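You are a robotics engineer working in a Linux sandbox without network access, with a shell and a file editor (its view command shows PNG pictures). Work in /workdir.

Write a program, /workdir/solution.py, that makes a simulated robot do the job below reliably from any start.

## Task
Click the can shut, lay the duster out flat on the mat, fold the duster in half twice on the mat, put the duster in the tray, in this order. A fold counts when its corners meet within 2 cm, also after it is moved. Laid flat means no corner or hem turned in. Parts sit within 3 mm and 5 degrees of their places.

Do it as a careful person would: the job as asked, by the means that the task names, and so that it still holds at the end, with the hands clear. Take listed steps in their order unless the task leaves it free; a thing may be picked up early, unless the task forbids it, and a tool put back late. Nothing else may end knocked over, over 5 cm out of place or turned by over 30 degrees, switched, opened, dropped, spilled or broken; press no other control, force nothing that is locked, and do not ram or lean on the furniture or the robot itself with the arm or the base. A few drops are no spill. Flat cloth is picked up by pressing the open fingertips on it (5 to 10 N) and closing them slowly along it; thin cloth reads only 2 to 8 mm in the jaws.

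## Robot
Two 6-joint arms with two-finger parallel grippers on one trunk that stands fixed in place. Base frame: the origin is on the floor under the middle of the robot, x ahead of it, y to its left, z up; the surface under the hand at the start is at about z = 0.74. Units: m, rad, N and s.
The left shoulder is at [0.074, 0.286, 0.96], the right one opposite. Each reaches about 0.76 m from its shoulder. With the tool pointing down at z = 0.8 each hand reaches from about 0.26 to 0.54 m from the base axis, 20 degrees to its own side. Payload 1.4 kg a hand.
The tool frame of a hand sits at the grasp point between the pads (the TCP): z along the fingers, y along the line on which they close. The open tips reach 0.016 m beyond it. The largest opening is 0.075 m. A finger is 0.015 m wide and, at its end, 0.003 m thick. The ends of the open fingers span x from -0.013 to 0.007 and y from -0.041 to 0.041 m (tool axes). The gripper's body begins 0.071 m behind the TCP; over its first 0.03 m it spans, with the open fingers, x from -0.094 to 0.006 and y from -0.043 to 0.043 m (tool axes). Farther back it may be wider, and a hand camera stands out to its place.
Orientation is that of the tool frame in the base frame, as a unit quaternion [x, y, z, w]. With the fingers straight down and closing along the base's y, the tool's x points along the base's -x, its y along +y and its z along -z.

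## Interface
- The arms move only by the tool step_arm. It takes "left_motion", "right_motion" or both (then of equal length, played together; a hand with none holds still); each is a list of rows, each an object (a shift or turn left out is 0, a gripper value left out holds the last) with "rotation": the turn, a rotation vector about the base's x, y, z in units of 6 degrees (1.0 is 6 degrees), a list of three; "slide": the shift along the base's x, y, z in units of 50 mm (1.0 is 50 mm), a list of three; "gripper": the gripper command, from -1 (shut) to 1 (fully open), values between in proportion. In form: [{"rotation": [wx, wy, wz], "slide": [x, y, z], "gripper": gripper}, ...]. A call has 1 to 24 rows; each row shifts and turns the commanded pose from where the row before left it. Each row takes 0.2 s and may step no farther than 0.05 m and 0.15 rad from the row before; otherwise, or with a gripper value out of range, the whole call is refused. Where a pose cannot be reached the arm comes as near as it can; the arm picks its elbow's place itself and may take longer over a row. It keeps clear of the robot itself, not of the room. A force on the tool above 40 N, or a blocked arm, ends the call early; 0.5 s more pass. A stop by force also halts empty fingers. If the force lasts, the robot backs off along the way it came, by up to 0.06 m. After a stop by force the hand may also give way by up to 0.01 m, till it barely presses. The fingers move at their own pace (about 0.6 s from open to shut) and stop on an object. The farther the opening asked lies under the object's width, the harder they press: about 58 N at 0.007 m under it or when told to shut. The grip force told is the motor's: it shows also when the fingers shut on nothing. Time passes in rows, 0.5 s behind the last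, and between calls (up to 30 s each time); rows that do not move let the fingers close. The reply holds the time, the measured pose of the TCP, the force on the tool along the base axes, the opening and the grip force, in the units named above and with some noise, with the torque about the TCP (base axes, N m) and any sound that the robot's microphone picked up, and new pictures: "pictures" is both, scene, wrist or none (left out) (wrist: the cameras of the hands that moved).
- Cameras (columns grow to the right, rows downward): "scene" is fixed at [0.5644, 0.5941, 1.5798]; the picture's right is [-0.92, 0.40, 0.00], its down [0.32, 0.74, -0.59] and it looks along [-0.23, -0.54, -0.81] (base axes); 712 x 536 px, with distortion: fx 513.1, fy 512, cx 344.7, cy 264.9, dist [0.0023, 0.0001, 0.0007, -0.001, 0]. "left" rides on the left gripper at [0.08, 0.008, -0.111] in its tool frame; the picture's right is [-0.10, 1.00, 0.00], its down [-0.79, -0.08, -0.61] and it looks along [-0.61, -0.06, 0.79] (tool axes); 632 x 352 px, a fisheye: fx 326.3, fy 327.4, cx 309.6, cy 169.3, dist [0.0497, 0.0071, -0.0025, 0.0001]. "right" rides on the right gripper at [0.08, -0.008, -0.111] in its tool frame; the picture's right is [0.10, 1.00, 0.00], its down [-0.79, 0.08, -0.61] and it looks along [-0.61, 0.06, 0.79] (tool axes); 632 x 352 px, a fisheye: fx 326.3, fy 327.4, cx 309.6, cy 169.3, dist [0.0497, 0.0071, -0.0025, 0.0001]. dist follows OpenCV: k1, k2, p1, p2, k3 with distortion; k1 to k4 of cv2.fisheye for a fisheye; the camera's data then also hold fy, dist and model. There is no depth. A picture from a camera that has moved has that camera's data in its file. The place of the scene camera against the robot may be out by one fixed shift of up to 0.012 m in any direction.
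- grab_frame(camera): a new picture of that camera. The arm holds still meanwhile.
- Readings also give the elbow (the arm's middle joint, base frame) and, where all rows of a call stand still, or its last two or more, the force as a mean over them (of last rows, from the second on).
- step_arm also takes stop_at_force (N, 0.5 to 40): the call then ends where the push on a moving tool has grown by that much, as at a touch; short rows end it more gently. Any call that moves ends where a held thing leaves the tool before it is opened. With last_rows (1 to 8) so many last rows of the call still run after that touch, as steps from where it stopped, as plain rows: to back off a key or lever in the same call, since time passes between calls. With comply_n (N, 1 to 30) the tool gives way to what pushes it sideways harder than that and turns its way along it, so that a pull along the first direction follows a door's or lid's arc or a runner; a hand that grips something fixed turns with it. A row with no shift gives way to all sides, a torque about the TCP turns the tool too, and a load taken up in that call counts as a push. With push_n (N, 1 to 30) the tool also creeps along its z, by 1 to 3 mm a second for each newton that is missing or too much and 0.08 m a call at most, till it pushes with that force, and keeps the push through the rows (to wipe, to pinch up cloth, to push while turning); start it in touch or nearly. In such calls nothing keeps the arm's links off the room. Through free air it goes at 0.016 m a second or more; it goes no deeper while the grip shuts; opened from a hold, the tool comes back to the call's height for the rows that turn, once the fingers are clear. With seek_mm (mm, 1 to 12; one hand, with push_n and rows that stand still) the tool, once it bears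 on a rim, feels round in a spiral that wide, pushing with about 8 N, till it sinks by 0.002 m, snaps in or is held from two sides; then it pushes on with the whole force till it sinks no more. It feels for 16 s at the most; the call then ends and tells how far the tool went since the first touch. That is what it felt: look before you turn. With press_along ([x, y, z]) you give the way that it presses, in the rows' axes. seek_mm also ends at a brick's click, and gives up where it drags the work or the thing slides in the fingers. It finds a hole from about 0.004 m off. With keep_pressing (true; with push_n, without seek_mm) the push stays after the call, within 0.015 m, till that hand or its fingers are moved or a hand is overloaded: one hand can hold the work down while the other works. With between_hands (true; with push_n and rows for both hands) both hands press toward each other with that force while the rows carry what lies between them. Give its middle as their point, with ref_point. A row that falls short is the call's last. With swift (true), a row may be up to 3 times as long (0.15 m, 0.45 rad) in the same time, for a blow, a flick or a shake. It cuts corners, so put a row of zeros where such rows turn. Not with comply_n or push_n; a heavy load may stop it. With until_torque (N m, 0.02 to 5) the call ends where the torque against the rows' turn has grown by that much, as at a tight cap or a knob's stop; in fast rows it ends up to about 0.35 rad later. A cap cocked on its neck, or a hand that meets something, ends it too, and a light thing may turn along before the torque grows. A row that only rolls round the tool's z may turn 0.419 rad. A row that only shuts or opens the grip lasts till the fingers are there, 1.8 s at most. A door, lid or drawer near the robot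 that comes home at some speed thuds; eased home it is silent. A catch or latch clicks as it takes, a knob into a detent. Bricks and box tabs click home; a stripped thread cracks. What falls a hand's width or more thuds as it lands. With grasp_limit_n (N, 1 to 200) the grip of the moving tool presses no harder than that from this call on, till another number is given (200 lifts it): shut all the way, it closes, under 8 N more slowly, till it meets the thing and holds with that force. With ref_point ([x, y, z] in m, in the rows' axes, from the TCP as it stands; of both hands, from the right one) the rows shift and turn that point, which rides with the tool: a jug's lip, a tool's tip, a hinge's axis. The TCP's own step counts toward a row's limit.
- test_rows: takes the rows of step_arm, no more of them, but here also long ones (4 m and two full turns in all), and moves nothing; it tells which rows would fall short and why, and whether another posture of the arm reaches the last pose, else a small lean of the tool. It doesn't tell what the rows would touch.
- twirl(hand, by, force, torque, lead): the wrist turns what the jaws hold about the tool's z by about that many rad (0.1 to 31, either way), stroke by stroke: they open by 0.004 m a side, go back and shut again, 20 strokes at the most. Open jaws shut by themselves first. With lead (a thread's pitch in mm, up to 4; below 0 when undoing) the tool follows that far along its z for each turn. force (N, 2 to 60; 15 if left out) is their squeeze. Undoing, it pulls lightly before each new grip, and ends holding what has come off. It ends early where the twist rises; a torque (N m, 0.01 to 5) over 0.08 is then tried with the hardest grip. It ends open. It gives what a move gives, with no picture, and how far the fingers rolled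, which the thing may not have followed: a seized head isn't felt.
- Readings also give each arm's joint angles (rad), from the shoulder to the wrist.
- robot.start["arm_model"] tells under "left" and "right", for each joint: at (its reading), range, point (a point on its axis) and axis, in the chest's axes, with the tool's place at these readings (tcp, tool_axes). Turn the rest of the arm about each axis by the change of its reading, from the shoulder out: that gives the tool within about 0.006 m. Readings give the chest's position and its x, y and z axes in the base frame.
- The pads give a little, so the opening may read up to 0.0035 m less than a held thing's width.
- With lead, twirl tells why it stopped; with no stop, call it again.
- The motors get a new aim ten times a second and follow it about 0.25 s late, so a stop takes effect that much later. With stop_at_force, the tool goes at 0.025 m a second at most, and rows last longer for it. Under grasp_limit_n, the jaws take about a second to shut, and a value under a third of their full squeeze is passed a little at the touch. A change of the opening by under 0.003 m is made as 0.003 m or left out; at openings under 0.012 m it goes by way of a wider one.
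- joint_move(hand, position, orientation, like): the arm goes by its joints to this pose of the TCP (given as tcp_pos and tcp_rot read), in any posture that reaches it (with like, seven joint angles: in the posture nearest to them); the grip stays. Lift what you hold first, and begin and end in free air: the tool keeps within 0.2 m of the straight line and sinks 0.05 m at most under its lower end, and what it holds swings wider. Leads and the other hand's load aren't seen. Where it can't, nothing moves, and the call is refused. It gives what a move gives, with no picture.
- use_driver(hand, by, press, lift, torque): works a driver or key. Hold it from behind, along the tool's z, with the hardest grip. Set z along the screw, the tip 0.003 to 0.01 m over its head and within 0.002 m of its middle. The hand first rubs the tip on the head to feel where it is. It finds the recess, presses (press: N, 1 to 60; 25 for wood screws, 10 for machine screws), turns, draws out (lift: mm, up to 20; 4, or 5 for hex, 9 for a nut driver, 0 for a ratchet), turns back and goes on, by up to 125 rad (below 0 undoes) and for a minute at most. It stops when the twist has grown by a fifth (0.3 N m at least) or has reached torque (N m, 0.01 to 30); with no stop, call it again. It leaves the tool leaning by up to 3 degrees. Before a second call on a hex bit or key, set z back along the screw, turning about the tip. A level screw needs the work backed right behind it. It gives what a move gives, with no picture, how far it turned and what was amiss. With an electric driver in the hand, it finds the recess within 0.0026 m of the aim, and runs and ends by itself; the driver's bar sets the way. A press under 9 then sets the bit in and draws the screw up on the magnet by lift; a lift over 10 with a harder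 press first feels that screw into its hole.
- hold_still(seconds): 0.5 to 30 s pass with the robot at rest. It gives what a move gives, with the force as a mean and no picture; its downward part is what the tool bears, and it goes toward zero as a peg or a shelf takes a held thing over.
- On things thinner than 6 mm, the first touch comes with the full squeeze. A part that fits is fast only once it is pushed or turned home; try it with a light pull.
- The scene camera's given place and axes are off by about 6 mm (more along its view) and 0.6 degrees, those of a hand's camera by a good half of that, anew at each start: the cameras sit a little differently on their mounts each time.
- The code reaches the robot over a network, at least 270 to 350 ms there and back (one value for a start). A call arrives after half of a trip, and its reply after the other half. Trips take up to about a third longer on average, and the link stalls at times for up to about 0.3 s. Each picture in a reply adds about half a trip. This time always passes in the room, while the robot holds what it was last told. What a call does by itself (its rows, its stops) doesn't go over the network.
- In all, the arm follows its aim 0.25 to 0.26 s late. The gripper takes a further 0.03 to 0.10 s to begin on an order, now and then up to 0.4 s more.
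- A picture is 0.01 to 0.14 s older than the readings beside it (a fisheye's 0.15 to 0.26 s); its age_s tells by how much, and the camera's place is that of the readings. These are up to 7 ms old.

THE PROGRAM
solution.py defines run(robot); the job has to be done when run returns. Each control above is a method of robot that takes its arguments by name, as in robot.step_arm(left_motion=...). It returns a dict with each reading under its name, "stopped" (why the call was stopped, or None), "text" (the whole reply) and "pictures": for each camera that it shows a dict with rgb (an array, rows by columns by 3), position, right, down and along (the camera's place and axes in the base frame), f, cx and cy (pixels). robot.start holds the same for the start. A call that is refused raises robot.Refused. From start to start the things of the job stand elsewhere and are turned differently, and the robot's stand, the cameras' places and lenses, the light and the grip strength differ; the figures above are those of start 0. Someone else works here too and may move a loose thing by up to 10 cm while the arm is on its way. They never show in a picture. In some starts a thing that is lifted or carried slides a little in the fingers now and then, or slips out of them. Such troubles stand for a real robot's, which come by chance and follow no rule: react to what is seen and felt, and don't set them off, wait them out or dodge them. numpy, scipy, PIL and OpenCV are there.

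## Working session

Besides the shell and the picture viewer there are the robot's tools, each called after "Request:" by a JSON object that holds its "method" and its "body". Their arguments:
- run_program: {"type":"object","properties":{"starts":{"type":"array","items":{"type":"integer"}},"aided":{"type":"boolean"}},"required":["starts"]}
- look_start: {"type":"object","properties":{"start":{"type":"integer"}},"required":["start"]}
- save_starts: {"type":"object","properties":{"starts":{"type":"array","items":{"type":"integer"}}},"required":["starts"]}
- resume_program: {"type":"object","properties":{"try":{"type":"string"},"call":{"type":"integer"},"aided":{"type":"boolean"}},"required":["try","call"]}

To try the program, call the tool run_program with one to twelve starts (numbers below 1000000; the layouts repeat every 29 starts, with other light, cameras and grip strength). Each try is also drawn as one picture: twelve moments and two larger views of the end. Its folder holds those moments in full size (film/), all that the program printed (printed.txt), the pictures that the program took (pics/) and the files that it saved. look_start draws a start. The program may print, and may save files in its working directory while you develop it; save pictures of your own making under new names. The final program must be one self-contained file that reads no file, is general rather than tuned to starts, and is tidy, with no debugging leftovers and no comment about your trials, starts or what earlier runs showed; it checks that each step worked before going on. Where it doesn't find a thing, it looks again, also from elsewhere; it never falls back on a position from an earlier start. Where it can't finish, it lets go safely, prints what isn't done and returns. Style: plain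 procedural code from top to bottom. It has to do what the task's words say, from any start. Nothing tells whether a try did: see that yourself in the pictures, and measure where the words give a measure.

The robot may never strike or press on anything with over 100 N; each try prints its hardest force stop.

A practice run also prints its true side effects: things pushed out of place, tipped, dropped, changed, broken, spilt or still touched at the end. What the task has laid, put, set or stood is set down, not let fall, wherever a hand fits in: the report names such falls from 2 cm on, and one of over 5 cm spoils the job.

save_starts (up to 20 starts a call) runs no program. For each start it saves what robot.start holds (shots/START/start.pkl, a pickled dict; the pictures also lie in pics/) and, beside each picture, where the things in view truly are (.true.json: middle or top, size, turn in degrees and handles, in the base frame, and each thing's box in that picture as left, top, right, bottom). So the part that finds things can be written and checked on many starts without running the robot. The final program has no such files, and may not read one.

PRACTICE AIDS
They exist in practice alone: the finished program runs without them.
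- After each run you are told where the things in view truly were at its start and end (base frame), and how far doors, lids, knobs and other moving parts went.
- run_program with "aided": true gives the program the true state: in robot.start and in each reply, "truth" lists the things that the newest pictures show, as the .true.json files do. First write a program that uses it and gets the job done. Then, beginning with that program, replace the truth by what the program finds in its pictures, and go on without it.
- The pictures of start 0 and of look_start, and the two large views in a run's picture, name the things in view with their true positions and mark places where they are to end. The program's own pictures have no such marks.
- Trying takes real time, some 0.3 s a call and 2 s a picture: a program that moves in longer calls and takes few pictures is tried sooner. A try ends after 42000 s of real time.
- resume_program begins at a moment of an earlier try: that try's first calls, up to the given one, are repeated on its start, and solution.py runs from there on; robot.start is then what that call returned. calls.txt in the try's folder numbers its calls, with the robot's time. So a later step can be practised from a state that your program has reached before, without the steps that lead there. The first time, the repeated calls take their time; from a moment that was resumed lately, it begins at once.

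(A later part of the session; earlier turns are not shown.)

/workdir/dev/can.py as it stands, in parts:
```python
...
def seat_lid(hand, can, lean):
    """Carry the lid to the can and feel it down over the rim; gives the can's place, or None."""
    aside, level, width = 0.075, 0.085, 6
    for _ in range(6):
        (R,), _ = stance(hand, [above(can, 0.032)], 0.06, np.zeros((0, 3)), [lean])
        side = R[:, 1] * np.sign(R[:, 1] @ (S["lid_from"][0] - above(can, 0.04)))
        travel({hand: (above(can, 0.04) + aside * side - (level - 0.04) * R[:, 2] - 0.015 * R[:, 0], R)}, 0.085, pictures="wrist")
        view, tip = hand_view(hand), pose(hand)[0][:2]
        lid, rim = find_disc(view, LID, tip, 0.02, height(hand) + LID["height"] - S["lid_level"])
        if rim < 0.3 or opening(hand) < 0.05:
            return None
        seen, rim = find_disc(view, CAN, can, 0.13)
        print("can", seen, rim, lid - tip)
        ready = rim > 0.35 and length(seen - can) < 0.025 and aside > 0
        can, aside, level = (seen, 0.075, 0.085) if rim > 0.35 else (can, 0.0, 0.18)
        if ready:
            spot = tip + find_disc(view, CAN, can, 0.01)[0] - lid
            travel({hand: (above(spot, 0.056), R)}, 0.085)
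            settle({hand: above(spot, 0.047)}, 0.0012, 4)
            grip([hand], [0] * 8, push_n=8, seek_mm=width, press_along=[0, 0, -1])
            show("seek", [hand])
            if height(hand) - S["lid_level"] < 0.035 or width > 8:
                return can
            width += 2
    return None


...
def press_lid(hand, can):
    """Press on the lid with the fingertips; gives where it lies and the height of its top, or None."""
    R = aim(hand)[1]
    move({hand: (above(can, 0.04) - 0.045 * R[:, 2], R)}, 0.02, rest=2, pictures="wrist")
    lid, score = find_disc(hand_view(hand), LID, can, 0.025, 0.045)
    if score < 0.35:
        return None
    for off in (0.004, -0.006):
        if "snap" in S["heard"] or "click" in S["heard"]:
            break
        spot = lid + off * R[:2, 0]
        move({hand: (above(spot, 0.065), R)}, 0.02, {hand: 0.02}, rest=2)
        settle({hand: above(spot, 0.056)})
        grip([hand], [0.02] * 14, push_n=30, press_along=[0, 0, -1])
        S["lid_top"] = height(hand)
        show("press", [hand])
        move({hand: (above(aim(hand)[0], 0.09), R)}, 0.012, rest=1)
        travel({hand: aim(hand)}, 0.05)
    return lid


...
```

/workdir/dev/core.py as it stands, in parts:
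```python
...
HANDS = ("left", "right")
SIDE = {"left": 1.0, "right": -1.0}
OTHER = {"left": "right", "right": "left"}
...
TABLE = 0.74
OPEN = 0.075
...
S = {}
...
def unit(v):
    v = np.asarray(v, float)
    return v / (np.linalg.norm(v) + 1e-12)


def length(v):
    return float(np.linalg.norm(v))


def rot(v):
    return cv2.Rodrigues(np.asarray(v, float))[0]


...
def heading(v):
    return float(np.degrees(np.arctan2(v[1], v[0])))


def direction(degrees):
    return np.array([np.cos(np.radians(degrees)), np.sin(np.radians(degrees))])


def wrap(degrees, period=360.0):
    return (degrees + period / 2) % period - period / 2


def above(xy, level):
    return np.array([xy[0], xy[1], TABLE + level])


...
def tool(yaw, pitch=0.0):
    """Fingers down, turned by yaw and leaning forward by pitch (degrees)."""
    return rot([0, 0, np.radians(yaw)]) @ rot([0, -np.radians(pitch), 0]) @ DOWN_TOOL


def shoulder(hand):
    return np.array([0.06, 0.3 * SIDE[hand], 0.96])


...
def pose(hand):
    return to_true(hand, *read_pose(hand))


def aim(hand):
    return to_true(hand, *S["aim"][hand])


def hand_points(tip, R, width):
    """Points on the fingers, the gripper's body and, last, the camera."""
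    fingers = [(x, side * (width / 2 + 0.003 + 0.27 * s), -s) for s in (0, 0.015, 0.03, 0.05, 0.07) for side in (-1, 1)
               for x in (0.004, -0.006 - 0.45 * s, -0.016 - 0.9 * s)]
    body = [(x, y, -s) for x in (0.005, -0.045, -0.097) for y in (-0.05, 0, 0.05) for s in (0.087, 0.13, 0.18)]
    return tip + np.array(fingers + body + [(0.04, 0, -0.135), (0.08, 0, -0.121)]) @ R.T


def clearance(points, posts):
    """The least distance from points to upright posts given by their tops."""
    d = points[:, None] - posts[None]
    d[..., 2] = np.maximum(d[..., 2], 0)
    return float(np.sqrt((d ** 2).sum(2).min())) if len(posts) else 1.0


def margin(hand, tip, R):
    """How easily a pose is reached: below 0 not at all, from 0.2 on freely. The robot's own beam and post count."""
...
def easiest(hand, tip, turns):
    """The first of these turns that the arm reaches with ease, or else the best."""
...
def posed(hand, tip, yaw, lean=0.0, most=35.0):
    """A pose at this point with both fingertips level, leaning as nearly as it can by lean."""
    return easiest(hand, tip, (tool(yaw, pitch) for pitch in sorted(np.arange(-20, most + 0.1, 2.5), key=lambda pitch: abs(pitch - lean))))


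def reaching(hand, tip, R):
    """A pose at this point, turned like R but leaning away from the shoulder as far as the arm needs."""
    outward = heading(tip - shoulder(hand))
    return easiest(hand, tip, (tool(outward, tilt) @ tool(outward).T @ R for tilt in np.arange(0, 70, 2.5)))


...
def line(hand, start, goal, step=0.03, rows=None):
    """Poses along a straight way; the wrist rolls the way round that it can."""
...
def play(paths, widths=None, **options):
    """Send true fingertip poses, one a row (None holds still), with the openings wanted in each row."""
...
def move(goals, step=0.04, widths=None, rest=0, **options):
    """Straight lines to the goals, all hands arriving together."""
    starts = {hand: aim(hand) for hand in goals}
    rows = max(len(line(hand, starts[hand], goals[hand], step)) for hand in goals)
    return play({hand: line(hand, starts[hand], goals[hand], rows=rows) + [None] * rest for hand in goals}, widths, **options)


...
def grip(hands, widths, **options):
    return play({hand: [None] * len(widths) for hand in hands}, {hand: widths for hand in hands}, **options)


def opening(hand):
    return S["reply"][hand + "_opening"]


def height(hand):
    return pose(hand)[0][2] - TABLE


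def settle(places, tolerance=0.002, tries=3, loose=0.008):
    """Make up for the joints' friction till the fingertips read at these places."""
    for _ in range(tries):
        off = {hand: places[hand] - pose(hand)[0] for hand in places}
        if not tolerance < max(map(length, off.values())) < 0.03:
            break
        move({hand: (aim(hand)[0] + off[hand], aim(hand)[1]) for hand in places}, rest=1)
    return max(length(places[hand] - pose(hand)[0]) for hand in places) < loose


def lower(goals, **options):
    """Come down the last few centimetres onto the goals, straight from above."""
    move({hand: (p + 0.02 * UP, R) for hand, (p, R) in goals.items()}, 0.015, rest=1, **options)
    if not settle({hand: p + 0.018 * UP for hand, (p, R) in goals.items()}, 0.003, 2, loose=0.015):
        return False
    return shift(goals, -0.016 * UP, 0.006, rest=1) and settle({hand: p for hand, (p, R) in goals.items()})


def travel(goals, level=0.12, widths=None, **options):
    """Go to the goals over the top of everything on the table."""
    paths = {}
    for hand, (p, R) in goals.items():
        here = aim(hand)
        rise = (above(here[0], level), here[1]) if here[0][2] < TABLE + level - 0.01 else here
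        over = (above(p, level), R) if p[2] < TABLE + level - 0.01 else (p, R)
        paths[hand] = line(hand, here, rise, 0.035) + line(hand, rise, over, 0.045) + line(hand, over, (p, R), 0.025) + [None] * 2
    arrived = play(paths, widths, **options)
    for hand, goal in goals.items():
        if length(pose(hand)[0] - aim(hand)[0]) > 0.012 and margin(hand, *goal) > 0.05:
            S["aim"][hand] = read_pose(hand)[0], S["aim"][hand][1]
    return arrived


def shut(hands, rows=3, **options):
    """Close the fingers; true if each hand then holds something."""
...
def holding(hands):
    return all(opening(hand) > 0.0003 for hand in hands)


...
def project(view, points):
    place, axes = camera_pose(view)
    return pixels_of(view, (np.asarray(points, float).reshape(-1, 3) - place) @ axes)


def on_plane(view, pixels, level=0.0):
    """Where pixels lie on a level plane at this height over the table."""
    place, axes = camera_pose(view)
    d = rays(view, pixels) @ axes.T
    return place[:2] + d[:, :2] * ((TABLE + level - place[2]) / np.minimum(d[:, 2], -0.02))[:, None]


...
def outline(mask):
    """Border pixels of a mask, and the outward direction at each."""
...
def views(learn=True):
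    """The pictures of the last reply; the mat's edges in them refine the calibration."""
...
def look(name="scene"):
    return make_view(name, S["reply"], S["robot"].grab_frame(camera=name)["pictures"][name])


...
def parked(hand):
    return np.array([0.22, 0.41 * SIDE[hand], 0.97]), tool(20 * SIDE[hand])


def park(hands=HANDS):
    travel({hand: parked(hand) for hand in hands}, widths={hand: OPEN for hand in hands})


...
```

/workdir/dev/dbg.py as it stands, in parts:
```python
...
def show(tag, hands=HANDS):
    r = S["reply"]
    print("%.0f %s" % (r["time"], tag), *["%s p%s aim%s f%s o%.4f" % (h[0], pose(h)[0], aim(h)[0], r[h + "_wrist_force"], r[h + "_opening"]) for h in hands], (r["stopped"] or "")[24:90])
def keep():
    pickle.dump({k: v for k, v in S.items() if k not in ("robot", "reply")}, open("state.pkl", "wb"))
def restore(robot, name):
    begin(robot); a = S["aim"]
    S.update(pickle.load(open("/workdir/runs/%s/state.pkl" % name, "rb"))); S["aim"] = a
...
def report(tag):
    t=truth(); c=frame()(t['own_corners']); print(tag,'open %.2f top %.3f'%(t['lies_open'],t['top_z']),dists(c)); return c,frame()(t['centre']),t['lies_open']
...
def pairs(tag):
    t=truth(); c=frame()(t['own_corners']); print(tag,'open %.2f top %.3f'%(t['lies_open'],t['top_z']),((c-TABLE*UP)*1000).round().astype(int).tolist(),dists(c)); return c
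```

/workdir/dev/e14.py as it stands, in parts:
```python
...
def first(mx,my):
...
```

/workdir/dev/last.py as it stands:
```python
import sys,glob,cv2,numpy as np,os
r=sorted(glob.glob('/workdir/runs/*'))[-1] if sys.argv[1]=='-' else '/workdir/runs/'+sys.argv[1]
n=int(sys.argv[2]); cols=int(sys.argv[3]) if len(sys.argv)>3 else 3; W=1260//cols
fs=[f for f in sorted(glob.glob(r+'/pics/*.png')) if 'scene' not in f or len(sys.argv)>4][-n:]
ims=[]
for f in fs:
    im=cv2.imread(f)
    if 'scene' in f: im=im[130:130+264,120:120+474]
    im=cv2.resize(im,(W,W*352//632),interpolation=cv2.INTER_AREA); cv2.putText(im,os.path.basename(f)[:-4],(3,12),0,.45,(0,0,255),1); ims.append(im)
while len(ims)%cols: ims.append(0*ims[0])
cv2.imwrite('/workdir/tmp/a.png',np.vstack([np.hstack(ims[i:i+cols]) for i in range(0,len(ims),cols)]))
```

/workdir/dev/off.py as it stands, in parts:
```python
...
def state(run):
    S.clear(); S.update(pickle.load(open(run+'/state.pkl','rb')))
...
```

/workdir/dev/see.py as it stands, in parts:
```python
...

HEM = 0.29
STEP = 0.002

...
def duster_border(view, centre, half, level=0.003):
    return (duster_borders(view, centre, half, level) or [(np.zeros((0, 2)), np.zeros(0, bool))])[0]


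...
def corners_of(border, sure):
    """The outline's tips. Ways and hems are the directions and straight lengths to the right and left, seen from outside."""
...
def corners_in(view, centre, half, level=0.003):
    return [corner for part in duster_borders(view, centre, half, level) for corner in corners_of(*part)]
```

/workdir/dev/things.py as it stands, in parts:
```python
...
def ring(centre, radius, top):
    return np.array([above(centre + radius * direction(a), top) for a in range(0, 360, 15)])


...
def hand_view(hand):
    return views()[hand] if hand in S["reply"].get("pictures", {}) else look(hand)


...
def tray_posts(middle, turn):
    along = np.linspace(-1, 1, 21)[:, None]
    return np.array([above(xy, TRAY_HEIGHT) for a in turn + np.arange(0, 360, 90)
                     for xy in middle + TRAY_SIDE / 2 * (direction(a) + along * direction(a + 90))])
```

View /workdir/tmp/a.png

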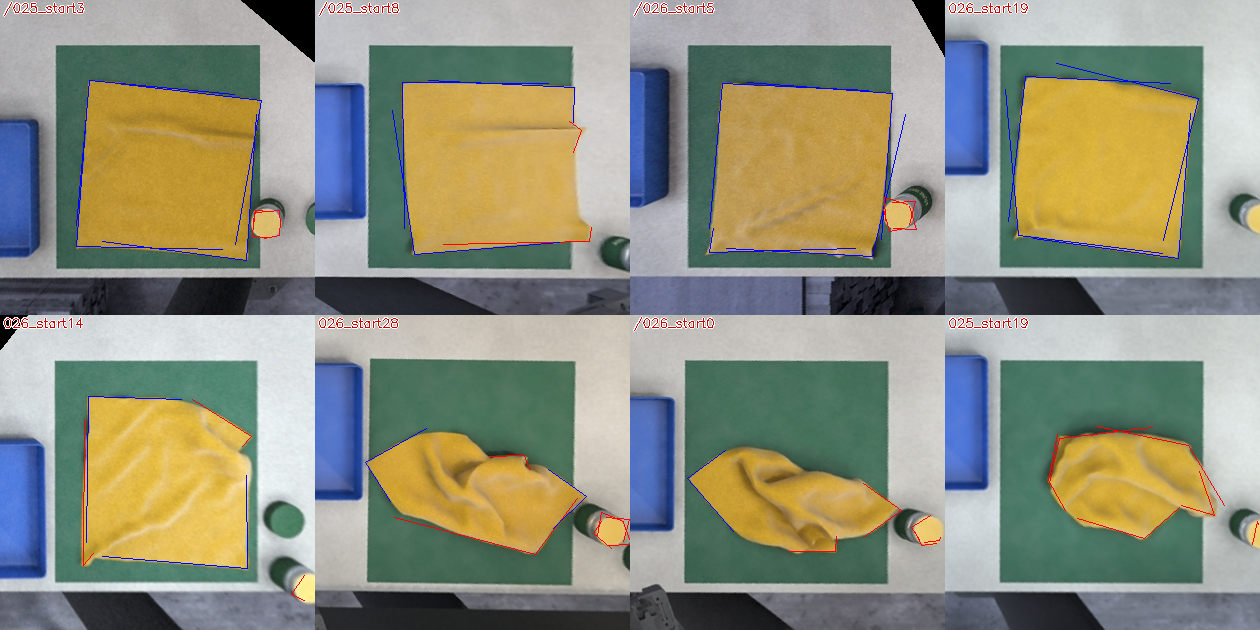

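```bash
cd /workdir/dev; cp cloth.py cloth_old.py; cp fold.py fold_mid.py; python3 - <<'P'
s=open('core.py').read()
s=s.replace('''        rise = (above(here[0], level), here[1]) if here[0][2] < TABLE + level - 0.01 else here
        over = (above(p, level), R) if p[2] < TABLE + level - 0.01 else (p, R)
''','''        rise, over = (reaching(hand, above(q, level), Q) if q[2] < TABLE + level - 0.01 else (q, Q) for q, Q in (here, (p, R)))
''')
s=s.replace('''    return all(opening(hand) > 0.0003 for hand in hands)''','''    return all(0.0003 < opening(hand) < 0.018 for hand in hands)''')
s=s.replace('''    travel({hand: parked(hand) for hand in hands}, widths={hand: OPEN for hand in hands})
''','''    """Bring the open hands out of the scene camera's way; an arm that is stuck draws back a little first."""
    for _ in range(3):
        if travel({hand: parked(hand) for hand in hands}, widths={hand: OPEN for hand in hands}):
            break
        for hand in hands:
            p, R = pose(hand)
            move({hand: reaching(hand, p + 0.04 * unit(above(shoulder(hand) + [0.25, 0, 0], 0.25) - p), R)})
''')
s=s.replace('''    """Make up for the joints' friction till the fingertips read at these places."""
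    for _ in range(tries):
        off = {hand: places[hand] - pose(hand)[0] for hand in places}
        if not tolerance < max(map(length, off.values())) < 0.03:
            break
''','''    """Make up for the joints' friction till the fingertips read at these places."""
    for _ in range(tries):
        off = {hand: places[hand] - pose(hand)[0] for hand in places}
        if not tolerance < max(map(length, off.values())) < 0.03 or any(aim(hand)[0][2] - pose(hand)[0][2] < -0.022 for hand in places):
            break
''')
open('core.py','w').write(s)
s=open('see.py').read()
s=s.replace('HEM = 0.29\n','HEM = 0.297\n')
s+='''

def area_of(border):
    """An outline's area as a share of the whole duster's."""
    return cv2.contourArea(border.astype(np.float32)) / HEM ** 2 if len(border) else 0.0


def four_corners(border, sure, face=0.0):
    """The outline's tips toward near right, far right, far left and near left, and the sides that end at them."""
    tips = corners_of(border, sure)
    if len(tips) < 4:
        return None, np.zeros(4)
    four = [max(tips, key=lambda c: c["tip"] @ direction(face + a)) for a in (-135, -45, 45, 135)]
    return four, np.array([length(four[k]["tip"] - four[k - 1]["tip"]) for k in range(4)])


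def beyond_mat(border):
    """How far an outline reaches over the mat's edge."""
    x, y, turn, a, b = S["mat"]
    return float((np.abs((border - [x, y]) @ rot([0, 0, turn])[:2, :2]) - [a, b]).max())
'''
open('see.py','w').write(s)
s=open('can.py').read()
s=s.replace('        print("can", seen, rim, lid - tip)\n','        print("can", seen, rim, lid - tip) #dbg\n').replace('show("seek", [hand])','show("seek", [hand]) #dbg').replace('show("press", [hand])','show("press", [hand]) #dbg')
open('can.py','w').write(s)
P
cat > cloth.py <<'P'


# ---------------------------------------------------------------- holding the duster

PRESS = {"push_n": 7, "press_along": [0, 0, -1]}
AWKWARD = 3.5
SPAN = 0.265


def obstacles(hand):
    """Posts on the can, the tray and the other hand."""
    other = OTHER[hand]
    return np.vstack([ring(S["can"], 0.03, 0.045), tray_posts(*S["tray"]), hand_points(*pose(other), opening(other))])


def facing(hand, xy, yaw, lean=0):
    """The cheapest way to stand on a point with the fingers facing about along yaw: its cost and the hand's turn."""
    p, posts, best = above(xy, 0.0), obstacles(hand), (np.inf, None)
    for off in (0, 15, -15, 30, -30, 45, -45):
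        if abs(off) / 30 < best[0]:
            R = posed(hand, p, yaw + off, lean)[1]
            cost = (abs(off) / 30 + 4 * (1 + R[2, 2]) + 30 * max(0, 0.2 - margin(hand, p, R))
                    + 300 * max(0, 0.015 - clearance(hand_points(p, R, 0.04), posts)))
            best = min(best, (cost, R), key=lambda choice: choice[0])
    return best


def hover(hand, xy, R, distance, width=0.04):
    """Look at a point from this far back along the fingers."""
    back = above(xy, 0.0) - distance * R[:, 2] + 0.5 * max(0, distance - 0.06) * R[:, 0]
    travel({hand: reaching(hand, back, R)}, 0.1, {hand: width}, pictures="wrist")
    return hand_view(hand)


def pinch(hand, xy, R, width=0.04, level=0.008):
    """Press the open fingertips down, close them slowly and lift a little."""
    if not lower({hand: (above(xy, level), R)}, widths={hand: width}):
        return False
    grip([hand], [width] * 5, **PRESS)
    shut([hand], 6, **PRESS)
    z = height(hand) #dbg
    move({hand: (above(aim(hand)[0], 0.02), R)}, 0.012, rest=1)
    print(" pinch %s yaw %.0f lean %.0f z %.1f o %.1f" % (hand, heading(R[:, 1]) - 90, np.degrees(np.arcsin(-R[2, 0])), z * 1000, opening(hand) * 1000)) #dbg
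    return holding([hand]) and opening(hand) > 0.0008


def take_corner(hand, corner, bite, level=0.003):
    """Pinch a corner this far in from its tip, after a close look at it; a miss is followed by a deeper bite."""
    for deeper in (0, 0.004, 0.008):
        cost, R = facing(hand, corner["tip"], corner["inward"])
        if cost > AWKWARD:
            return False
        near = [c for c in corners_in(hover(hand, corner["tip"], R, 0.07), corner["tip"], 0.1, level)
                if length(c["tip"] - corner["tip"]) < 0.035 and abs(wrap(c["inward"] - corner["inward"])) < 45]
        if not near:
            return False
        corner = min(near, key=lambda c: length(c["tip"] - corner["tip"]))
        S["bite"][hand] = bite + deeper
        if pinch(hand, corner["point"] + S["bite"][hand] * direction(corner["inward"]), R, level=level + 0.005):
            return True
    return False


def take_tip(hand, middle, tip):
    """Creep up on a tip that stands out of the heap till the fingers catch its very end."""
    outward = unit(tip - middle)
    for distance in (0.14, 0.06):
        cost, R = facing(hand, tip + 0.01 * outward, heading(-outward), 20)
        if cost > AWKWARD:
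            return False
        border, sure = duster_border(hover(hand, tip, R, distance), tip, 0.12, 0.012)
        near = border[sure & (np.linalg.norm(border - tip, axis=1) < 0.3 * distance)]
        if not len(near):
            return False
        tip = near[np.argmax(near @ outward)]
    ahead = unit(-R[:2, 0])
    if not lower({hand: (above(tip - 0.014 * ahead, 0.004), R)}):
        return False
    for k in range(9):
        if shut([hand]) and opening(hand) > 0.0008:
            print(" crept", k, opening(hand)) #dbg
            return True
        grip([hand], [0.04])
        move({hand: (aim(hand)[0] + above(tip + (0.005 * k - 0.009) * ahead, 0.004) - pose(hand)[0], R)}, rest=1)
    return False


def sweep(start, face, span, stops, toe=35, **options):
    """Carry both hands side by side, level and turned toward each other, through stops: each a way ahead of the start and a height."""
    paths, last = {hand: [] for hand in HANDS}, {hand: aim(hand) for hand in HANDS}
    sag = {hand: last[hand][0][2] - pose(hand)[0][2] for hand in HANDS}
    for ahead, level in stops:
        goals = {hand: reaching(hand, above(start + ahead * direction(face) + side * span / 2 * direction(face + 90),
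                                            level + sag[hand] - min(sag.values())), tool(face - side * toe)) for hand, side in SIDE.items()}
        rows = max(len(line(hand, last[hand], goals[hand], 0.025)) for hand in HANDS)
        for hand in HANDS:
            paths[hand] += line(hand, last[hand], goals[hand], rows=rows)
        last = goals
    return play({hand: path + [None] * 2 for hand, path in paths.items()}, **options) and holding(HANDS)


def carry(hand, start, way, yaw, stops, **options):
    """Take one hand through stops: each a way from the start and a height."""
    path, last = [], aim(hand)
    for ahead, level in stops:
        goal = reaching(hand, *posed(hand, above(start + ahead * way, level), yaw))
        path, last = path + line(hand, last, goal, 0.018), goal
    return play({hand: path + [None] * 2}, **options)


def release(hands):
    grip(hands, [0.016] * 3)
    move({hand: reaching(hand, aim(hand)[0] - 0.07 * aim(hand)[1][:, 2], aim(hand)[1]) for hand in hands}, 0.015)


def set_down():
    """Lower what the hands still hold of the duster, let go of it and draw the hands back."""
    hands = [hand for hand in HANDS if holding([hand])]
    if hands:
        if max(map(height, hands)) > 0.025:
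            move({hand: reaching(hand, above(aim(hand)[0], 0.02), aim(hand)[1]) for hand in hands}, 0.025, rest=1)
        release(hands)
    park()


# ---------------------------------------------------------------- laying the duster flat

def near_edge():
    return max(S["mat"][0] - S["mat"][3] + 0.02, 0.245)


def between_hands():
    return (aim("left")[0] + aim("right")[0])[:2] / 2


def find_duster():
    """The duster's outline from the scene picture, or else from a hand's camera swept over the table."""
    centre = S["mat"][:2]
    border, sure = duster_border(look(), centre + [0.02, 0], 0.48)
    for hand, spot in (("right", (0.03, -0.22)), ("left", (0, 0)), ("right", (0, -0.4)), ("left", (0, 0.3))):
        if area_of(border) > 0.08 and sure.mean() > 0.8:
            break
        travel({hand: posed(hand, above(centre + spot, 0.32), 0, 10, 60)}, pictures="wrist")
        seen = duster_border(hand_view(hand), centre + spot, 0.3)
        border, sure = max((border, sure), seen, key=lambda outline: area_of(outline[0]))
        park([hand])
    return border, sure


def take_two(border, sure, bite):
    """Take two neighbouring corners of a duster that lies mostly open."""
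    tips, choices = corners_of(border, sure), []
    for a in tips:
        for b in tips:
            face = heading(b["tip"] - a["tip"]) - 90
            if (0.235 < length(b["tip"] - a["tip"]) < 0.325 and abs(wrap(face)) < 50
                    and abs(wrap(a["inward"] - face - 45)) < 30 and abs(wrap(b["inward"] - face + 45)) < 30):
                costs = facing("right", a["tip"], a["inward"])[0], facing("left", b["tip"], b["inward"])[0]
                if max(costs) < AWKWARD:
                    choices.append((sum(costs) + 100 * (a["blunt"] + b["blunt"]) + (a["angle"] + b["angle"]) / 30, a, b))
    if not choices:
        return False
    _, a, b = min(choices, key=lambda choice: choice[0])
    return take_corner("right", a, bite) and take_corner("left", b, bite)


def take_one(border, sure, attempt):
    """Take a corner that lies clear, or else a tip of the heap, or else its middle; gives the hand that holds it."""
    middle = border.mean(0)
    hand = min(HANDS, key=lambda hand: length(middle - shoulder(hand)[:2]) + 0.12 * SIDE[hand])
    corners = [(facing(h, c["tip"], c["inward"])[0] + (h != hand) - 10 * min(c["hems"]), h, c)
               for c in corners_of(border, sure) if c["clean"] and area_of(border) > 0.33 for h in HANDS]
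    for _, h, corner in sorted(corners, key=lambda choice: choice[0])[:2]:
        if take_corner(h, corner, 0.01):
            return h
        park()
    R = posed(hand, above(middle, 0.1), heading(middle - shoulder(hand)[:2]), 10)[1]
    seen = duster_border(hover(hand, middle, R, 0.2, OPEN), middle, 0.19, 0.015)[0]
    if area_of(seen) < 0.08:
        return None
    middle = (seen.min(0) + seen.max(0)) / 2
    for turn in np.roll([-135, 180, -90, 135], -attempt)[:3]:
        if take_tip(hand, middle, seen[np.argmax(seen @ direction(turn * -SIDE[hand]))]):
            return hand
    cost, R = facing(hand, middle, heading(middle - shoulder(hand)[:2]))
    travel({hand: (above(middle, 0.08), R)}, 0.1, {hand: 0.04})
    return hand if cost < AWKWARD and pinch(hand, middle, R, level=0.03) else None


def trail(hand, twist):
    """Let the duster hang from one hand, then draw it onto the mat so that its lowest corner trails flat; gives that corner."""
    side, other = SIDE[hand], OTHER[hand]
    start = np.array([S["mat"][0] / 2 + 0.19, np.clip(S["mat"][1] - 0.13 * side, -0.05, 0.28)])
    way, yaw = direction(100 * side), -side * (70 + twist)
    move({hand: reaching(hand, above(aim(hand)[0], max(0.2, height(hand))), aim(hand)[1])}, 0.03)
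    move({hand: posed(hand, above((start + aim(hand)[0][:2]) / 2, 0.42), yaw, 30, 70)}, 0.03)
    move({hand: posed(hand, above(start, 0.43), yaw, 30, 70)}, 0.03, rest=4)
    report("hang") #dbg
    for along, level in ((0.0, 0.39), (0.1, 0.32), (0.31, 0.13)):
        move({hand: posed(hand, above(start + along * way, level), yaw, 20, 70)}, 0.025)
    if not holding([hand]):
        return None
    spot, held = start + 0.01 * way, pose(hand)[0][:2]
    tips = corners_in(hover(other, spot, posed(other, above(spot, 0.1), 80 * side)[1], 0.17, OPEN), spot, 0.19)
    return max(tips, key=lambda c: length(c["tip"] - held), default=None)


def find_neighbour(hand):
    """With a corner in one hand, bring the next corner out onto the mat and take it with the other hand."""
    other, k = OTHER[hand], HANDS.index(hand)
    for twist, slack in ((0, 20), (30, 25), (-30, 30), (0, 30)):
        tail = trail(hand, twist)
        print(" tail", tail and (tail["tip"], round(tail["angle"]), tail["hems"], round(length(tail["tip"] - pose(hand)[0][:2]), 3))) #dbg
        if tail is None:
            return False
        if abs(tail["angle"] - 90) < slack and tail["blunt"] < 0.008 and min(tail["hems"]) > 0.03 and tail["hems"][k] > 0.05:
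            break
        park([other])
    else:
        return False
    spot = tail["tip"] + 0.06 * tail["ways"][k]
    cost, R = facing(other, spot, heading(pose(hand)[0][:2] - spot))
    if cost > AWKWARD:
        return False
    travel({other: (above(spot, 0.04), R)}, 0.06, {other: 0.04})
    if not any(pinch(other, spot + bite * tail["ways"][1 - k], R) for bite in (0.01, 0.016)):
        return False
    start = np.array([near_edge(), S["mat"][1]])
    sweep(start, 0, 0.26, [(0.06, 0.2)], 60)
    sweep(start, 0, 0.3, [(0.0, 0.27)], 60)
    report("hang2") #dbg
    if not sweep(start, 0, 0.3, [(0.0, 0.24), (0.1, 0.17), (0.27, 0.05)], 50):
        return False
    grip([other], [0.02, 0.04, 0.04])
    spot, held = start + [0.07, 0], pose(hand)[0][:2]
    tips = [c for c in corners_in(hover(other, spot, posed(other, above(spot, 0.1), 30 * SIDE[hand])[1], 0.16, OPEN), spot, 0.19)
            if c["clean"] and 0.2 < length(c["tip"] - held) < 0.31]
    print(" next", [(c["tip"], c["hems"], round(length(c["tip"] - held), 3)) for c in tips]); report("wedge") #dbg
    return bool(tips) and take_corner(other, min(tips, key=lambda c: c["tip"][0]), 0.008)


def lay_out(span):
    """Let the duster hang from two corners, then draw it flat onto the mat toward the robot."""
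    start = np.array([max(S["mat"][0] - HEM / 2, 0.25), S["mat"][1] + 0.005])
    sweep(between_hands(), 0, span - 0.03, [(0.03, 0.15)])
    sweep(start, 0, span - 0.01, [(0.14, 0.34)])
    sweep(start, 0, span, [(0.29, 0.34)])
    report("hang3") #dbg
    sweep(start, 0, span, [(0.33, 0.29), (0.24, 0.2), (0.13, 0.085)])
    sweep(start, 0, span, [(0.06, 0.03), (0.0, 0.01)])


def lies_flat(border, sure, least):
    four, sides = four_corners(border, sure)
    print("flat? %.3f" % area_of(border), sides, four and [(round(c["angle"]), round(c["blunt"] * 1000)) for c in four], "%.3f" % beyond_mat(border)); report(" truly") #dbg
    return (area_of(border) > least and sides.min() > 0.93 * HEM * np.sqrt(least) + 0.004 and beyond_mat(border) < 0.006
            and all(c["blunt"] < 0.008 and c["angle"] < 112 for c in four))


def lay_flat():
    """Work the duster open till it lies flat on the mat; gives its outline, or None."""
    passes = 0
    for attempt in range(10):
        border, sure = find_duster()
        if not len(border):
            continue
        if lies_flat(border, sure, 0.94 - 0.015 * min(passes, 3)):
            return border, sure
        if area_of(border) > 0.6 and passes % 4 < 3 and take_two(border, sure, 0.006):
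            passes += 1
            lay_out(SPAN)
        else:
            passes += passes % 4 == 3
            set_down()
            hand = take_one(*(find_duster() if area_of(border) > 0.6 else (border, sure)), attempt)
            if hand and find_neighbour(hand):
                lay_out(SPAN - 0.005)
        set_down()
    return None
P
cat > fold.py <<'P'


# ---------------------------------------------------------------- folding

WIDE = 0.07
TILT = np.radians(6)


def lower_corner(view, hand, face):
    """The corner of the lower layer on this hand's side, or None."""
    side, held = SIDE[hand], on_plane(view, project(view, pose(hand)[0]))[0]
    tips = [c for c in corners_in(view, pose(hand)[0][:2], 0.11) if abs(wrap(c["inward"] - face + 45 * side)) < 30
            and 60 < c["angle"] < 125 and min(c["hems"]) > 0.02 and length(c["point"] - held) > 0.022]
    print(" lower", hand, [(c["tip"], round(c["angle"]), round(c["blunt"] * 1000)) for c in tips]) #dbg
    return min(tips, key=lambda c: c["tip"] @ direction(face - 45 * side))["tip"] if tips else None


def fold_once(border, sure):
    """Hang the duster from two corners, lay its lower half on the mat and bring the held corners back onto the other two."""
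    if not take_two(border, sure, 0.006):
        return False
    start, face = np.array([max(0.295, S["mat"][0] - S["mat"][3] + 0.035), S["mat"][1] + 0.008]), 0.0
    sweep(between_hands(), face, SPAN, [(0.06, 0.15), (0.08, 0.31)])
    sweep(start, face, SPAN, [(-0.05, 0.33)])
    sweep(start, face, SPAN, [(-0.05, 0.3)])
    pairs("hang") #dbg
    sweep(start, face, SPAN, [(-0.05, 0.26), (0.04, 0.19), (0.215, 0.09), (0.14, 0.075)])
    tips = {hand: None for hand in HANDS}
    for ahead in (0.08, 0.05, 0.02):
        if not sweep(start, face, SPAN, [(ahead, 0.04)], pictures="wrist"):
            return False
        seen = views()
        for hand in HANDS:
            tip = lower_corner(seen[hand], hand, face)
            tips[hand] = tips[hand] if tip is None else tip
        if all(tip is not None for tip in tips.values()):
            break
    else:
        return False
    pairs("back") #dbg
    face = heading(tips["left"] - tips["right"]) - 90
    spots = {hand: tips[hand] + S["bite"][hand] * direction(face - 45 * SIDE[hand]) for hand in HANDS}
    sweep(spots["right"] + SPAN / 2 * direction(face + 90), face, SPAN, [(0.0, 0.022)])
    for hand in ("right", "left"):
        move({hand: (above(spots[hand], 0.015), facing(hand, spots[hand], face - 45 * SIDE[hand])[1])}, 0.01, rest=1)
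        settle({hand: above(spots[hand], 0.007)})
        pairs(hand + " over") #dbg
        release([hand])
    return True


def find_strip():
    """The middles of the right and left ends of the duster, if it lies folded once on the mat."""
    border, sure = find_duster()
    four, sides = four_corners(border, sure)
    print("strip? %.3f" % area_of(border), sides, four and [(round(c["angle"]), round(c["blunt"] * 1000)) for c in four]); pairs(" truly") #dbg
    if not (0.44 < area_of(border) < 0.54 and sides[::2].min() > 0.265 and np.abs(sides[1::2] - HEM / 2).max() < 0.018 and beyond_mat(border) < 0.01):
        return None
    return (four[0]["tip"] + four[1]["tip"]) / 2, (four[2]["tip"] + four[3]["tip"]) / 2


def find_end(spot, inward, yaw):
    """Look at an end of the folded duster from above; gives its right and left corners, seen from outside, or None."""
    view = hover("left", spot - 0.035 * direction(yaw), posed("left", above(spot, 0.1), yaw)[1], 0.13, OPEN)
    ends = []
    for side in (-1, 1):
        near = spot + side * HEM / 4 * direction(inward + 90)
        tips = [c["tip"] for c in corners_in(view, spot, 0.14, 0.004) if abs(wrap(c["inward"] - inward + 45 * side)) < 30
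                and 55 < c["angle"] < 125 and max(c["hems"]) > 0.02 and length(c["tip"] - near) < 0.03]
        ends.append(min(tips, key=lambda tip: tip @ direction(inward - 45 * side), default=near))
    print(" end", ends) #dbg
    return ends


def scoop(hand, spot, inward):
    """With one finger on the mat before a hem and one on the cloth, push both layers up between the two."""
    way, drop = direction(inward), WIDE / 2 * TILT
    start = spot + (WIDE / 2 - 0.008) * way
    R = easiest(hand, above(start, 0), (rot(-TILT * np.r_[direction(inward + 90), 0]) @ tool(inward - 90, lean) for lean in range(0, 40, 3)))[1]
    travel({hand: (above(start - 0.004 * way, 0.05), R)}, 0.06, {hand: WIDE})
    if not lower({hand: (above(start, 0.008 + drop), R)}):
        return False
    grip([hand], [WIDE] * 5, **PRESS)
    for width in (2 / 3 * WIDE, WIDE / 3, 0):
        behind = (start - pose(hand)[0][:2]) @ way
        move({hand: (aim(hand)[0] + np.r_[behind * way, -drop / 3], R)}, 0.004, {hand: width}, rest=2, **PRESS)
    shut([hand], 1)
    print(" scoop", (pose(hand)[0][:2] - spot) @ way, height(hand), opening(hand)) #dbg
    return holding([hand])


def fold_again(right, left):
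    """Take the strip's right end by its middle, carry it over onto the left end and stroke its hem out."""
    hand, face = "left", heading(left - right)
    (d, c), (b, a) = find_end(left, face + 180, face - 90), find_end(right, face, face - 90)
    inward, onward = heading(a - b) - 90, heading(d - c) - 90
    if not scoop(hand, (a + b) / 2, inward):
        return False
    start = pose(hand)[0][:2]
    end = d + (start - a) @ unit(b - a) * unit(c - d)
    way, far, half = unit(end - start), length(end - start), length((c + d - a - b) / 2) / 2
    carry(hand, start, way, inward - 90, [(0.02, 0.035)], pictures="wrist")
    pairs("lifted") #dbg
    short = 0.085
    carry(hand, start, way, onward - 90, [(0.07, 0.085), (0.11, 0.09), (far - short - 0.03, 0.06), (far - short, 0.03)], pictures="wrist")
    for _ in range(3):
        border, sure = duster_border(hand_view(hand), end - half * way, 0.12, 0.008)
        crease = border[sure & (np.abs((border - end) @ direction(onward + 90)) < 0.05)]
        spare = ((end - crease) @ way).max() - half if len(crease) else 0.0
        print(" spare %.1f short %.1f" % (spare * 1000, (end - pose(hand)[0][:2]) @ way * 1000)); pairs("coming") #dbg
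        if spare < 0.002:
            break
        short = max(0.025, (end - pose(hand)[0][:2]) @ way - 1.6 * spare)
        settle({hand: above(end - short * way, 0.024)}, 0.003, 1) if 1.6 * spare < 0.025 else carry(hand, end, way, onward - 90, [(-short, 0.024)])
        grip([hand], [0], pictures="wrist")
    if not holding([hand]):
        return False
    settle({hand: above(end - short * way, 0.014)}, 0.003, 2)
    grip([hand], [0.02] * 4, pictures="wrist")
    pairs("open") #dbg
    level = aim(hand)[0][2] - pose(hand)[0][2] + 0.012
    carry(hand, end, way, onward - 90, [(0.025, level), (0.03, 0.09)], pictures="wrist")
    pairs("swept") #dbg
    return True


def find_square():
    """The corner where the duster's four corners lie, if it lies folded twice on the mat."""
    border, sure = find_duster()
    four, sides = four_corners(border, sure)
    print("square? %.3f" % area_of(border), sides, four and [(round(c["angle"]), round(c["blunt"] * 1000)) for c in four]); pairs(" truly") #dbg
    return four[3] if 0.21 < area_of(border) < 0.3 and np.abs(sides - HEM / 2).max() < 0.025 else None


def stow(corner):
    """Lift the folded duster by its four corners and draw it into the tray along the diagonal."""
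    hand, (middle, turn) = "left", S["tray"]
    if not take_corner(hand, corner, 0.014, 0.006):
        return False
    pairs("pinched") #dbg
    carry(hand, corner["tip"], direction(corner["inward"]), corner["inward"], [(0.05, 0.08), (0.11, 0.18), (0.11, 0.25)], pictures="wrist")
    pairs("lifted") #dbg
    way = 135 + wrap(turn, 90)
    carry(hand, middle, direction(way), way - 180, [(-0.11, 0.25)])
    carry(hand, middle, direction(way), way - 180, [(-0.11, 0.2), (-0.04, 0.14), (0.05, 0.055), (0.095, 0.016)], pictures="wrist")
    pairs("in") #dbg
    return holding([hand])
P
cat > e27.py <<'P'
def run(robot):
    restore(robot,RUN); S['bite']={}
    flat=lay_flat(); keep()
    if flat and fold_once(*flat):
        set_down(); keep(); ends=find_strip()
        if ends and fold_again(*ends):
            set_down(); keep(); c=find_square()
            if c: stow(c)
    set_down(); pairs('end'); keep()
RUN='026_start19'
P
./mk.sh core.py things.py can.py tray.py see.py cloth.py fold.py dbg.py e27.py
cat > t7.py <<'P'
exec(open('off.py').read())
state('/workdir/runs/038_start5'); S['error']={k:0*v for k,v in S['error'].items()}
for mx,my in ((.36,.005),(.36,.205),(.41,.055),(.41,.155),(.46,.005),(.46,.105),(.46,.205)):
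    out=[]
    for name,sx,stops,toe,span in (('lay',max(mx-.1485,.25),[(0.14,.34),(0.29,.34),(0.33,.29),(0.24,.2),(0,.01)],35,.265),('fold',max(.295,mx-.19+.035),[(-.05,.33),(-.05,.26),(.215,.09),(0,.02)],35,.265),('wedge',max(mx-.17,.245),[(0,.27),(.27,.05)],55,.3)):
        for a,l in stops:
            r=[]
            for h,s in SIDE.items():
                p,R=reaching(h,above((sx+a,my+s*span/2),l),tool(-s*toe)); r.append('%.0f%s'%(np.degrees(np.arccos(-R[2,2])),'' if margin(h,p,R)>.19 else '!%.2f'%margin(h,p,R)))
            out.append('/'.join(r))
        out.append('|')
    print(mx,my,*out)
P
python3 t7.py
```

```text
dups ['play']
shadow outline in lambda
0.36 0.005 28/28 43/43 43/43 13/15 0!0.17/0 | 25/25 8/10 8/10 0/0 | 10/13 2/5 |
0.36 0.205 25/43 35/60 35/60 8/38 0!0.17/0 | 25!0.13/28 13/18 0/32 0/0 | 15/18 0/28 |
0.41 0.055 25/30 43/48 40/48 13/23 0/0 | 20!0.11/25 10/10 5/15 0/0 | 13/13 0/10 |
0.41 0.155 25/38 38/58 38/58 10/32 0/0 | 15!-0.00/25 8!0.17/13 0/25 0/0 | 15/15 0/23 |
0.46 0.005 30/30 52/52 52/52 25/28 0/0 | 25/25 8/10 10/13 0/0 | 10/13 13/15 |
0.46 0.105 28/38 48/60 48/60 20/35 0/0 | 18!0.06/25 10/10 2/20 0/0 | 10/13 8/23 |
0.46 0.205 28/50 48/68!0.16 48/68!0.12 18/48 0/0 | 28!0.19/28 10/18 2/32 0/0 | 10/20 5/35 |
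```

```bash
cd /workdir/dev; python3 - <<'P'
s=open('fold.py').read()
s=s.replace('max(0.295, S["mat"][0]','max(0.305, S["mat"][0]')
s=s.replace('''    sweep(start, face, SPAN, [(-0.05, 0.33)])
    sweep(start, face, SPAN, [(-0.05, 0.3)])
''','''    sweep(start, face, SPAN, [(-0.03, 0.31)])
''').replace('[(-0.05, 0.26), (0.04, 0.19)','[(-0.035, 0.26), (0.045, 0.19)')
open('fold.py','w').write(s)
s=open('cloth.py').read()
s=s.replace('key=lambda outline: area_of(outline[0])','key=lambda found: area_of(found[0])').replace('(0.29, 0.34)','(0.28, 0.33)').replace('(0.33, 0.29)','(0.32, 0.28)')
open('cloth.py','w').write(s)
P
./mk.sh core.py things.py can.py tray.py see.py cloth.py fold.py dbg.py e27.py
```

```text
dups ['play']
```

Request:
{"method": "resume_program", "body": {"try": "026_start19", "call": 118, "aided": true}}

```text
start 19: the program ran to its end; ended at 508 s after 132 calls; force stops 0; side effects: none; picture: runs/060_start19/film.png
truly, at the start (base frame, m): wax can middle [0.321, -0.241, 0.759], turned -106.0 degrees; wax can lid middle [0.329, -0.331, 0.746], turned -148.0 degrees; duster middle [0.474, -0.296, 0.761], its own corners [[0.412, -0.23, 0.741], [0.376, -0.315, 0.75], [0.533, -0.272, 0.742], [0.533, -0.213, 0.755]], 24% lying open; mat top [0.41, 0.005, 0.74], turned -90.0 degrees; tray top [0.494, 0.267, 0.744], turned -84.0 degrees; crayon middle [0.321, -0.461, 0.748], turned -20.0 degrees; tray middle [0.494, 0.267, 0.755], turned -84.0 degrees
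truly, at the end (base frame, m): wax can middle [0.321, -0.241, 0.759], turned -106.0 degrees; wax can lid middle [0.328, -0.33, 0.746], turned -147.0 degrees; duster middle [0.417, 0.117, 0.745], its own corners [[0.361, 0.21, 0.761], [0.34, 0.159, 0.752], [0.343, 0.149, 0.75], [0.353, 0.209, 0.741]], 30% lying open; mat top [0.41, 0.005, 0.74], turned -90.0 degrees; tray top [0.5, 0.321, 0.744], turned -90.0 degrees; crayon middle [0.321, -0.461, 0.748], turned -20.0 degrees; tray middle [0.5, 0.321, 0.755], turned -90.0 degrees; blue shorts middle [0.425, -0.725, 0.766], its own corners (two of the hem, then the upper outer ends) [[0.453, -0.648, 0.741], [0.461, -0.825, 0.741], [0.42, -0.714, 0.761], [0.45, -0.705, 0.768]], the middle of its top edge [0.465, -0.654, 0.765], 21% lying open
4, 5), (103, 3)] -0.012
 truly open 0.95 top 0.758 [29, 28, 29, 28, 40, 41]
 pinch right yaw 38 lean -7 z 2.3 o 1.9
 pinch left yaw -46 lean -0 z -2.0 o 1.9
hang3 open 0.12 top 1.102 [27, 23, 28, 23, 36, 35]
flat? 0.890 [0.276 0.258 0.302 0.281] [(76, 2), (91, 3), (94, 5), (94, 3)] -0.019
 truly open 0.92 top 0.759 [28, 26, 29, 29, 38, 41]
 pinch right yaw 46 lean -0 z 0.4 o 1.9
 pinch left yaw -38 lean -0 z -2.2 o 1.9
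hang3 open 0.10 top 1.104 [27, 24, 28, 23, 36, 36]
flat? 0.934 [0.278 0.287 0.292 0.284] [(88, 1), (90, 3), (94, 6), (95, 2)] -0.027
 truly open 0.97 top 0.752 [29, 29, 30, 29, 41, 41]
 pinch right yaw 44 lean -0 z 0.3 o 1.9
 pinch left yaw -43 lean -0 z -1.7 o 2.2
hang open 0.15 top 1.078 [[272, 149, 318], [275, -121, 306], [308, -120, 60], [334, 163, 79]] [27, 25, 28, 25, 37, 37]
 lower left [(array([0.338, 0.166]), 92, 2)]
 lower right [(array([ 0.324, -0.125]), 91, 1)]
back open 0.56 top 0.791 [[376, 148, 42], [376, -122, 28], [322, -127, 5], [336, 167, 1]] [27, 6, 29, 6, 28, 29]
right over open 0.49 top 0.774 [[333, 147, 24], [324, -123, 8], [313, -126, 5], [336, 167, 1]] [27, 1, 29, 3, 27, 29]
left over open 0.50 top 0.771 [[343, 161, 20], [321, -118, 3], [313, -126, 1], [337, 168, 1]] [28, 1, 29, 2, 29, 29]
strip? 0.477 [0.292 0.136 0.298 0.141] [(91, 2), (93, 2), (93, 6), (90, 3)]
 truly open 0.51 top 0.766 [[343, 164, 18], [321, -117, 3], [313, -126, 1], [336, 169, 1]] [28, 1, 30, 2, 29, 29]
 end [array([0.336, 0.169]), array([0.487, 0.158])]
 end [array([ 0.475, -0.136]), array([ 0.311, -0.124])]
 scoop 0.023416879627871864 -0.00039661952414704604 0.003
lifted open 0.46 top 0.770 [[340, 158, 18], [344, -116, 5], [350, -126, 1], [337, 165, 1]] [27, 1, 29, 2, 28, 28]
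 spare 33.2 short 90.9
coming open 0.30 top 0.786 [[342, 159, 19], [362, 27, 44], [383, 22, 38], [337, 164, 1]] [14, 2, 15, 2, 14, 15]
 spare -7.9 short 47.1
coming open 0.30 top 0.788 [[351, 200, 20], [371, 73, 47], [392, 67, 42], [344, 203, 1]] [13, 2, 15, 2, 14, 14]
open open 0.29 top 0.772 [[353, 210, 19], [338, 152, 29], [340, 145, 24], [347, 208, 1]] [6, 1, 7, 2, 7, 6]
swept open 0.30 top 0.766 [[355, 210, 21], [334, 159, 12], [337, 149, 10], [347, 209, 1]] [6, 1, 6, 2, 6, 5]
square? 0.277 [0.174 0.151 0.156 0.145] [(88, 2), (97, 4), (88, 2), (79, 3)]
 truly open 0.30 top 0.766 [[355, 210, 21], [334, 159, 12], [337, 149, 10], [347, 209, 1]] [6, 1, 6, 2, 6, 5]
end open 0.30 top 0.766 [[355, 210, 21], [334, 159, 12], [337, 149, 10], [347, 209, 1]] [6, 1, 6, 2, 6, 5]
```

```bash
cd /workdir/dev; r=$(ls -d ../runs/* | tail -1); head -3 $r/printed.txt; tail -24 $r/log.txt | cut -c1-130; python3 last.py - 20 4 s
```

```text
flat? 0.917 [0.277 0.277 0.299 0.271] [(87, 4), (90, 4), (94, 5), (103, 3)] -0.012
 truly open 0.95 top 0.758 [29, 28, 29, 28, 40, 41]
 pinch right yaw 38 lean -7 z 2.3 o 1.9
460 travel<hover l [329 170 130] d[ 8 -1  0] y-5 p-0 r0.3 f[-2  1 -1] o75.1  
463 travel<hover l [ 250 -120  102] d[ 7  1 -3] y-5 p27 r-0.7 f[-2  4  0] o75.1  
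466 travel<scoop l [ 395 -109   59] d[ 0  2 -9] y-3 p25 r5.4 f[-4  5  0] o69.9  
468 lower<scoop l [ 396 -107   44] d[ -1   5 -13] y-3 p25 r5.3 f[-1  1  1] o69.9  
469 settle<lower l [ 394 -104   28] d[  1   5 -11] y-3 p25 r5.5 f[-1  0  1] o69.9  
471 lower<scoop l [ 395 -106   16] d[ -1   7 -15] y-3 p25 r5.1 f[0 0 0] o69.9  
472 settle<lower l [ 392 -102    7] d[  2   6 -10] y-4 p25 r5.6 f[0 0 1] o69.9  
473 settle<lower l [ 394 -101    7] d[ 4  4 -5] y-4 p25 r5.6 f[-4  5  1] o69.9  
475 settle<lower l [ 396 -104   15] d[ 2  6 -9] y-4 p25 r5.3 f[-4  4  1] o69.9  
476 scoop<fold_again l [ 395 -103    2] d[ 4  4 -9] y-4 p25 r5.8 f[-2  3  1] o69.9  
478 scoop<fold_again l [ 395 -103    1] d[ 4  4 -9] y-4 p24 r5.7 f[-4  5  4] o47.0  
479 scoop<fold_again l [ 396 -106   -1] d[ 3  8 -9] y-4 p25 r4.9 f[-4  5  5] o23.0  
481 scoop<fold_again l [ 399 -107    0] d[ 0 12 -9] y-4 p25 r5.0 f[ 0 -2  8] o3.0  
482 shut<scoop l [ 399 -107    0] d[ 0 12 -9] y-4 p25 r5.0 f[ 0 -2  9] o3.0  
484 carry<fold_again l [396 -85   5] d[ 5 -2 30] y-3 p15 r1.3 f[-1  1 -2] o3.0  
488 carry<fold_again l [405  74   9] d[10  4 21] y-4 p-2 r0.9 f[ 3 -3  1] o3.0  
491 carry<fold_again l [414 116   6] d[ 6  9 18] y-4 p-1 r-0.7 f[ 3 -3  2] o3.0  
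492 fold_again<run l [414 116   6] d[ 6  9 18] y-4 p-1 r-0.7 f[ 3 -4  2] o3.0  
494 settle<fold_again l [417 127   8] d[ 9  7 24] y-3 p-1 r-0.7 f[ 0 -1  0] o3.0  
495 settle<fold_again l [417 128  12] d[11  4 26] y-3 p-2 r-0.4 f[-1  0  0] o3.0  
497 fold_again<run l [418 129  12] d[10  3 26] y-4 p-1 r0.1 f[0 0 0] o20.0  
500 carry<fold_again l [415 189  61] d[10  4 29] y-4 p-2 r-0.0 f[ 0  0 -2] o20.0  
504 travel<park l [222 408 211] d[-2  2 19] y21 p0 r0.2 f[1 1 1] o75.1 r [ 218 -407  225] d[ 2 -3  5] y-20 p-0 r0.5 f[-1  1 -1] o7
508 travel<park l [216 407 226] d[4 3 4] y21 p-1 r-0.1 f[ 0 -1 -2] o75.1 r [ 218 -407  225] d[ 2 -3  5] y-20 p-0 r0.5 f[-1  0 -2] 
```

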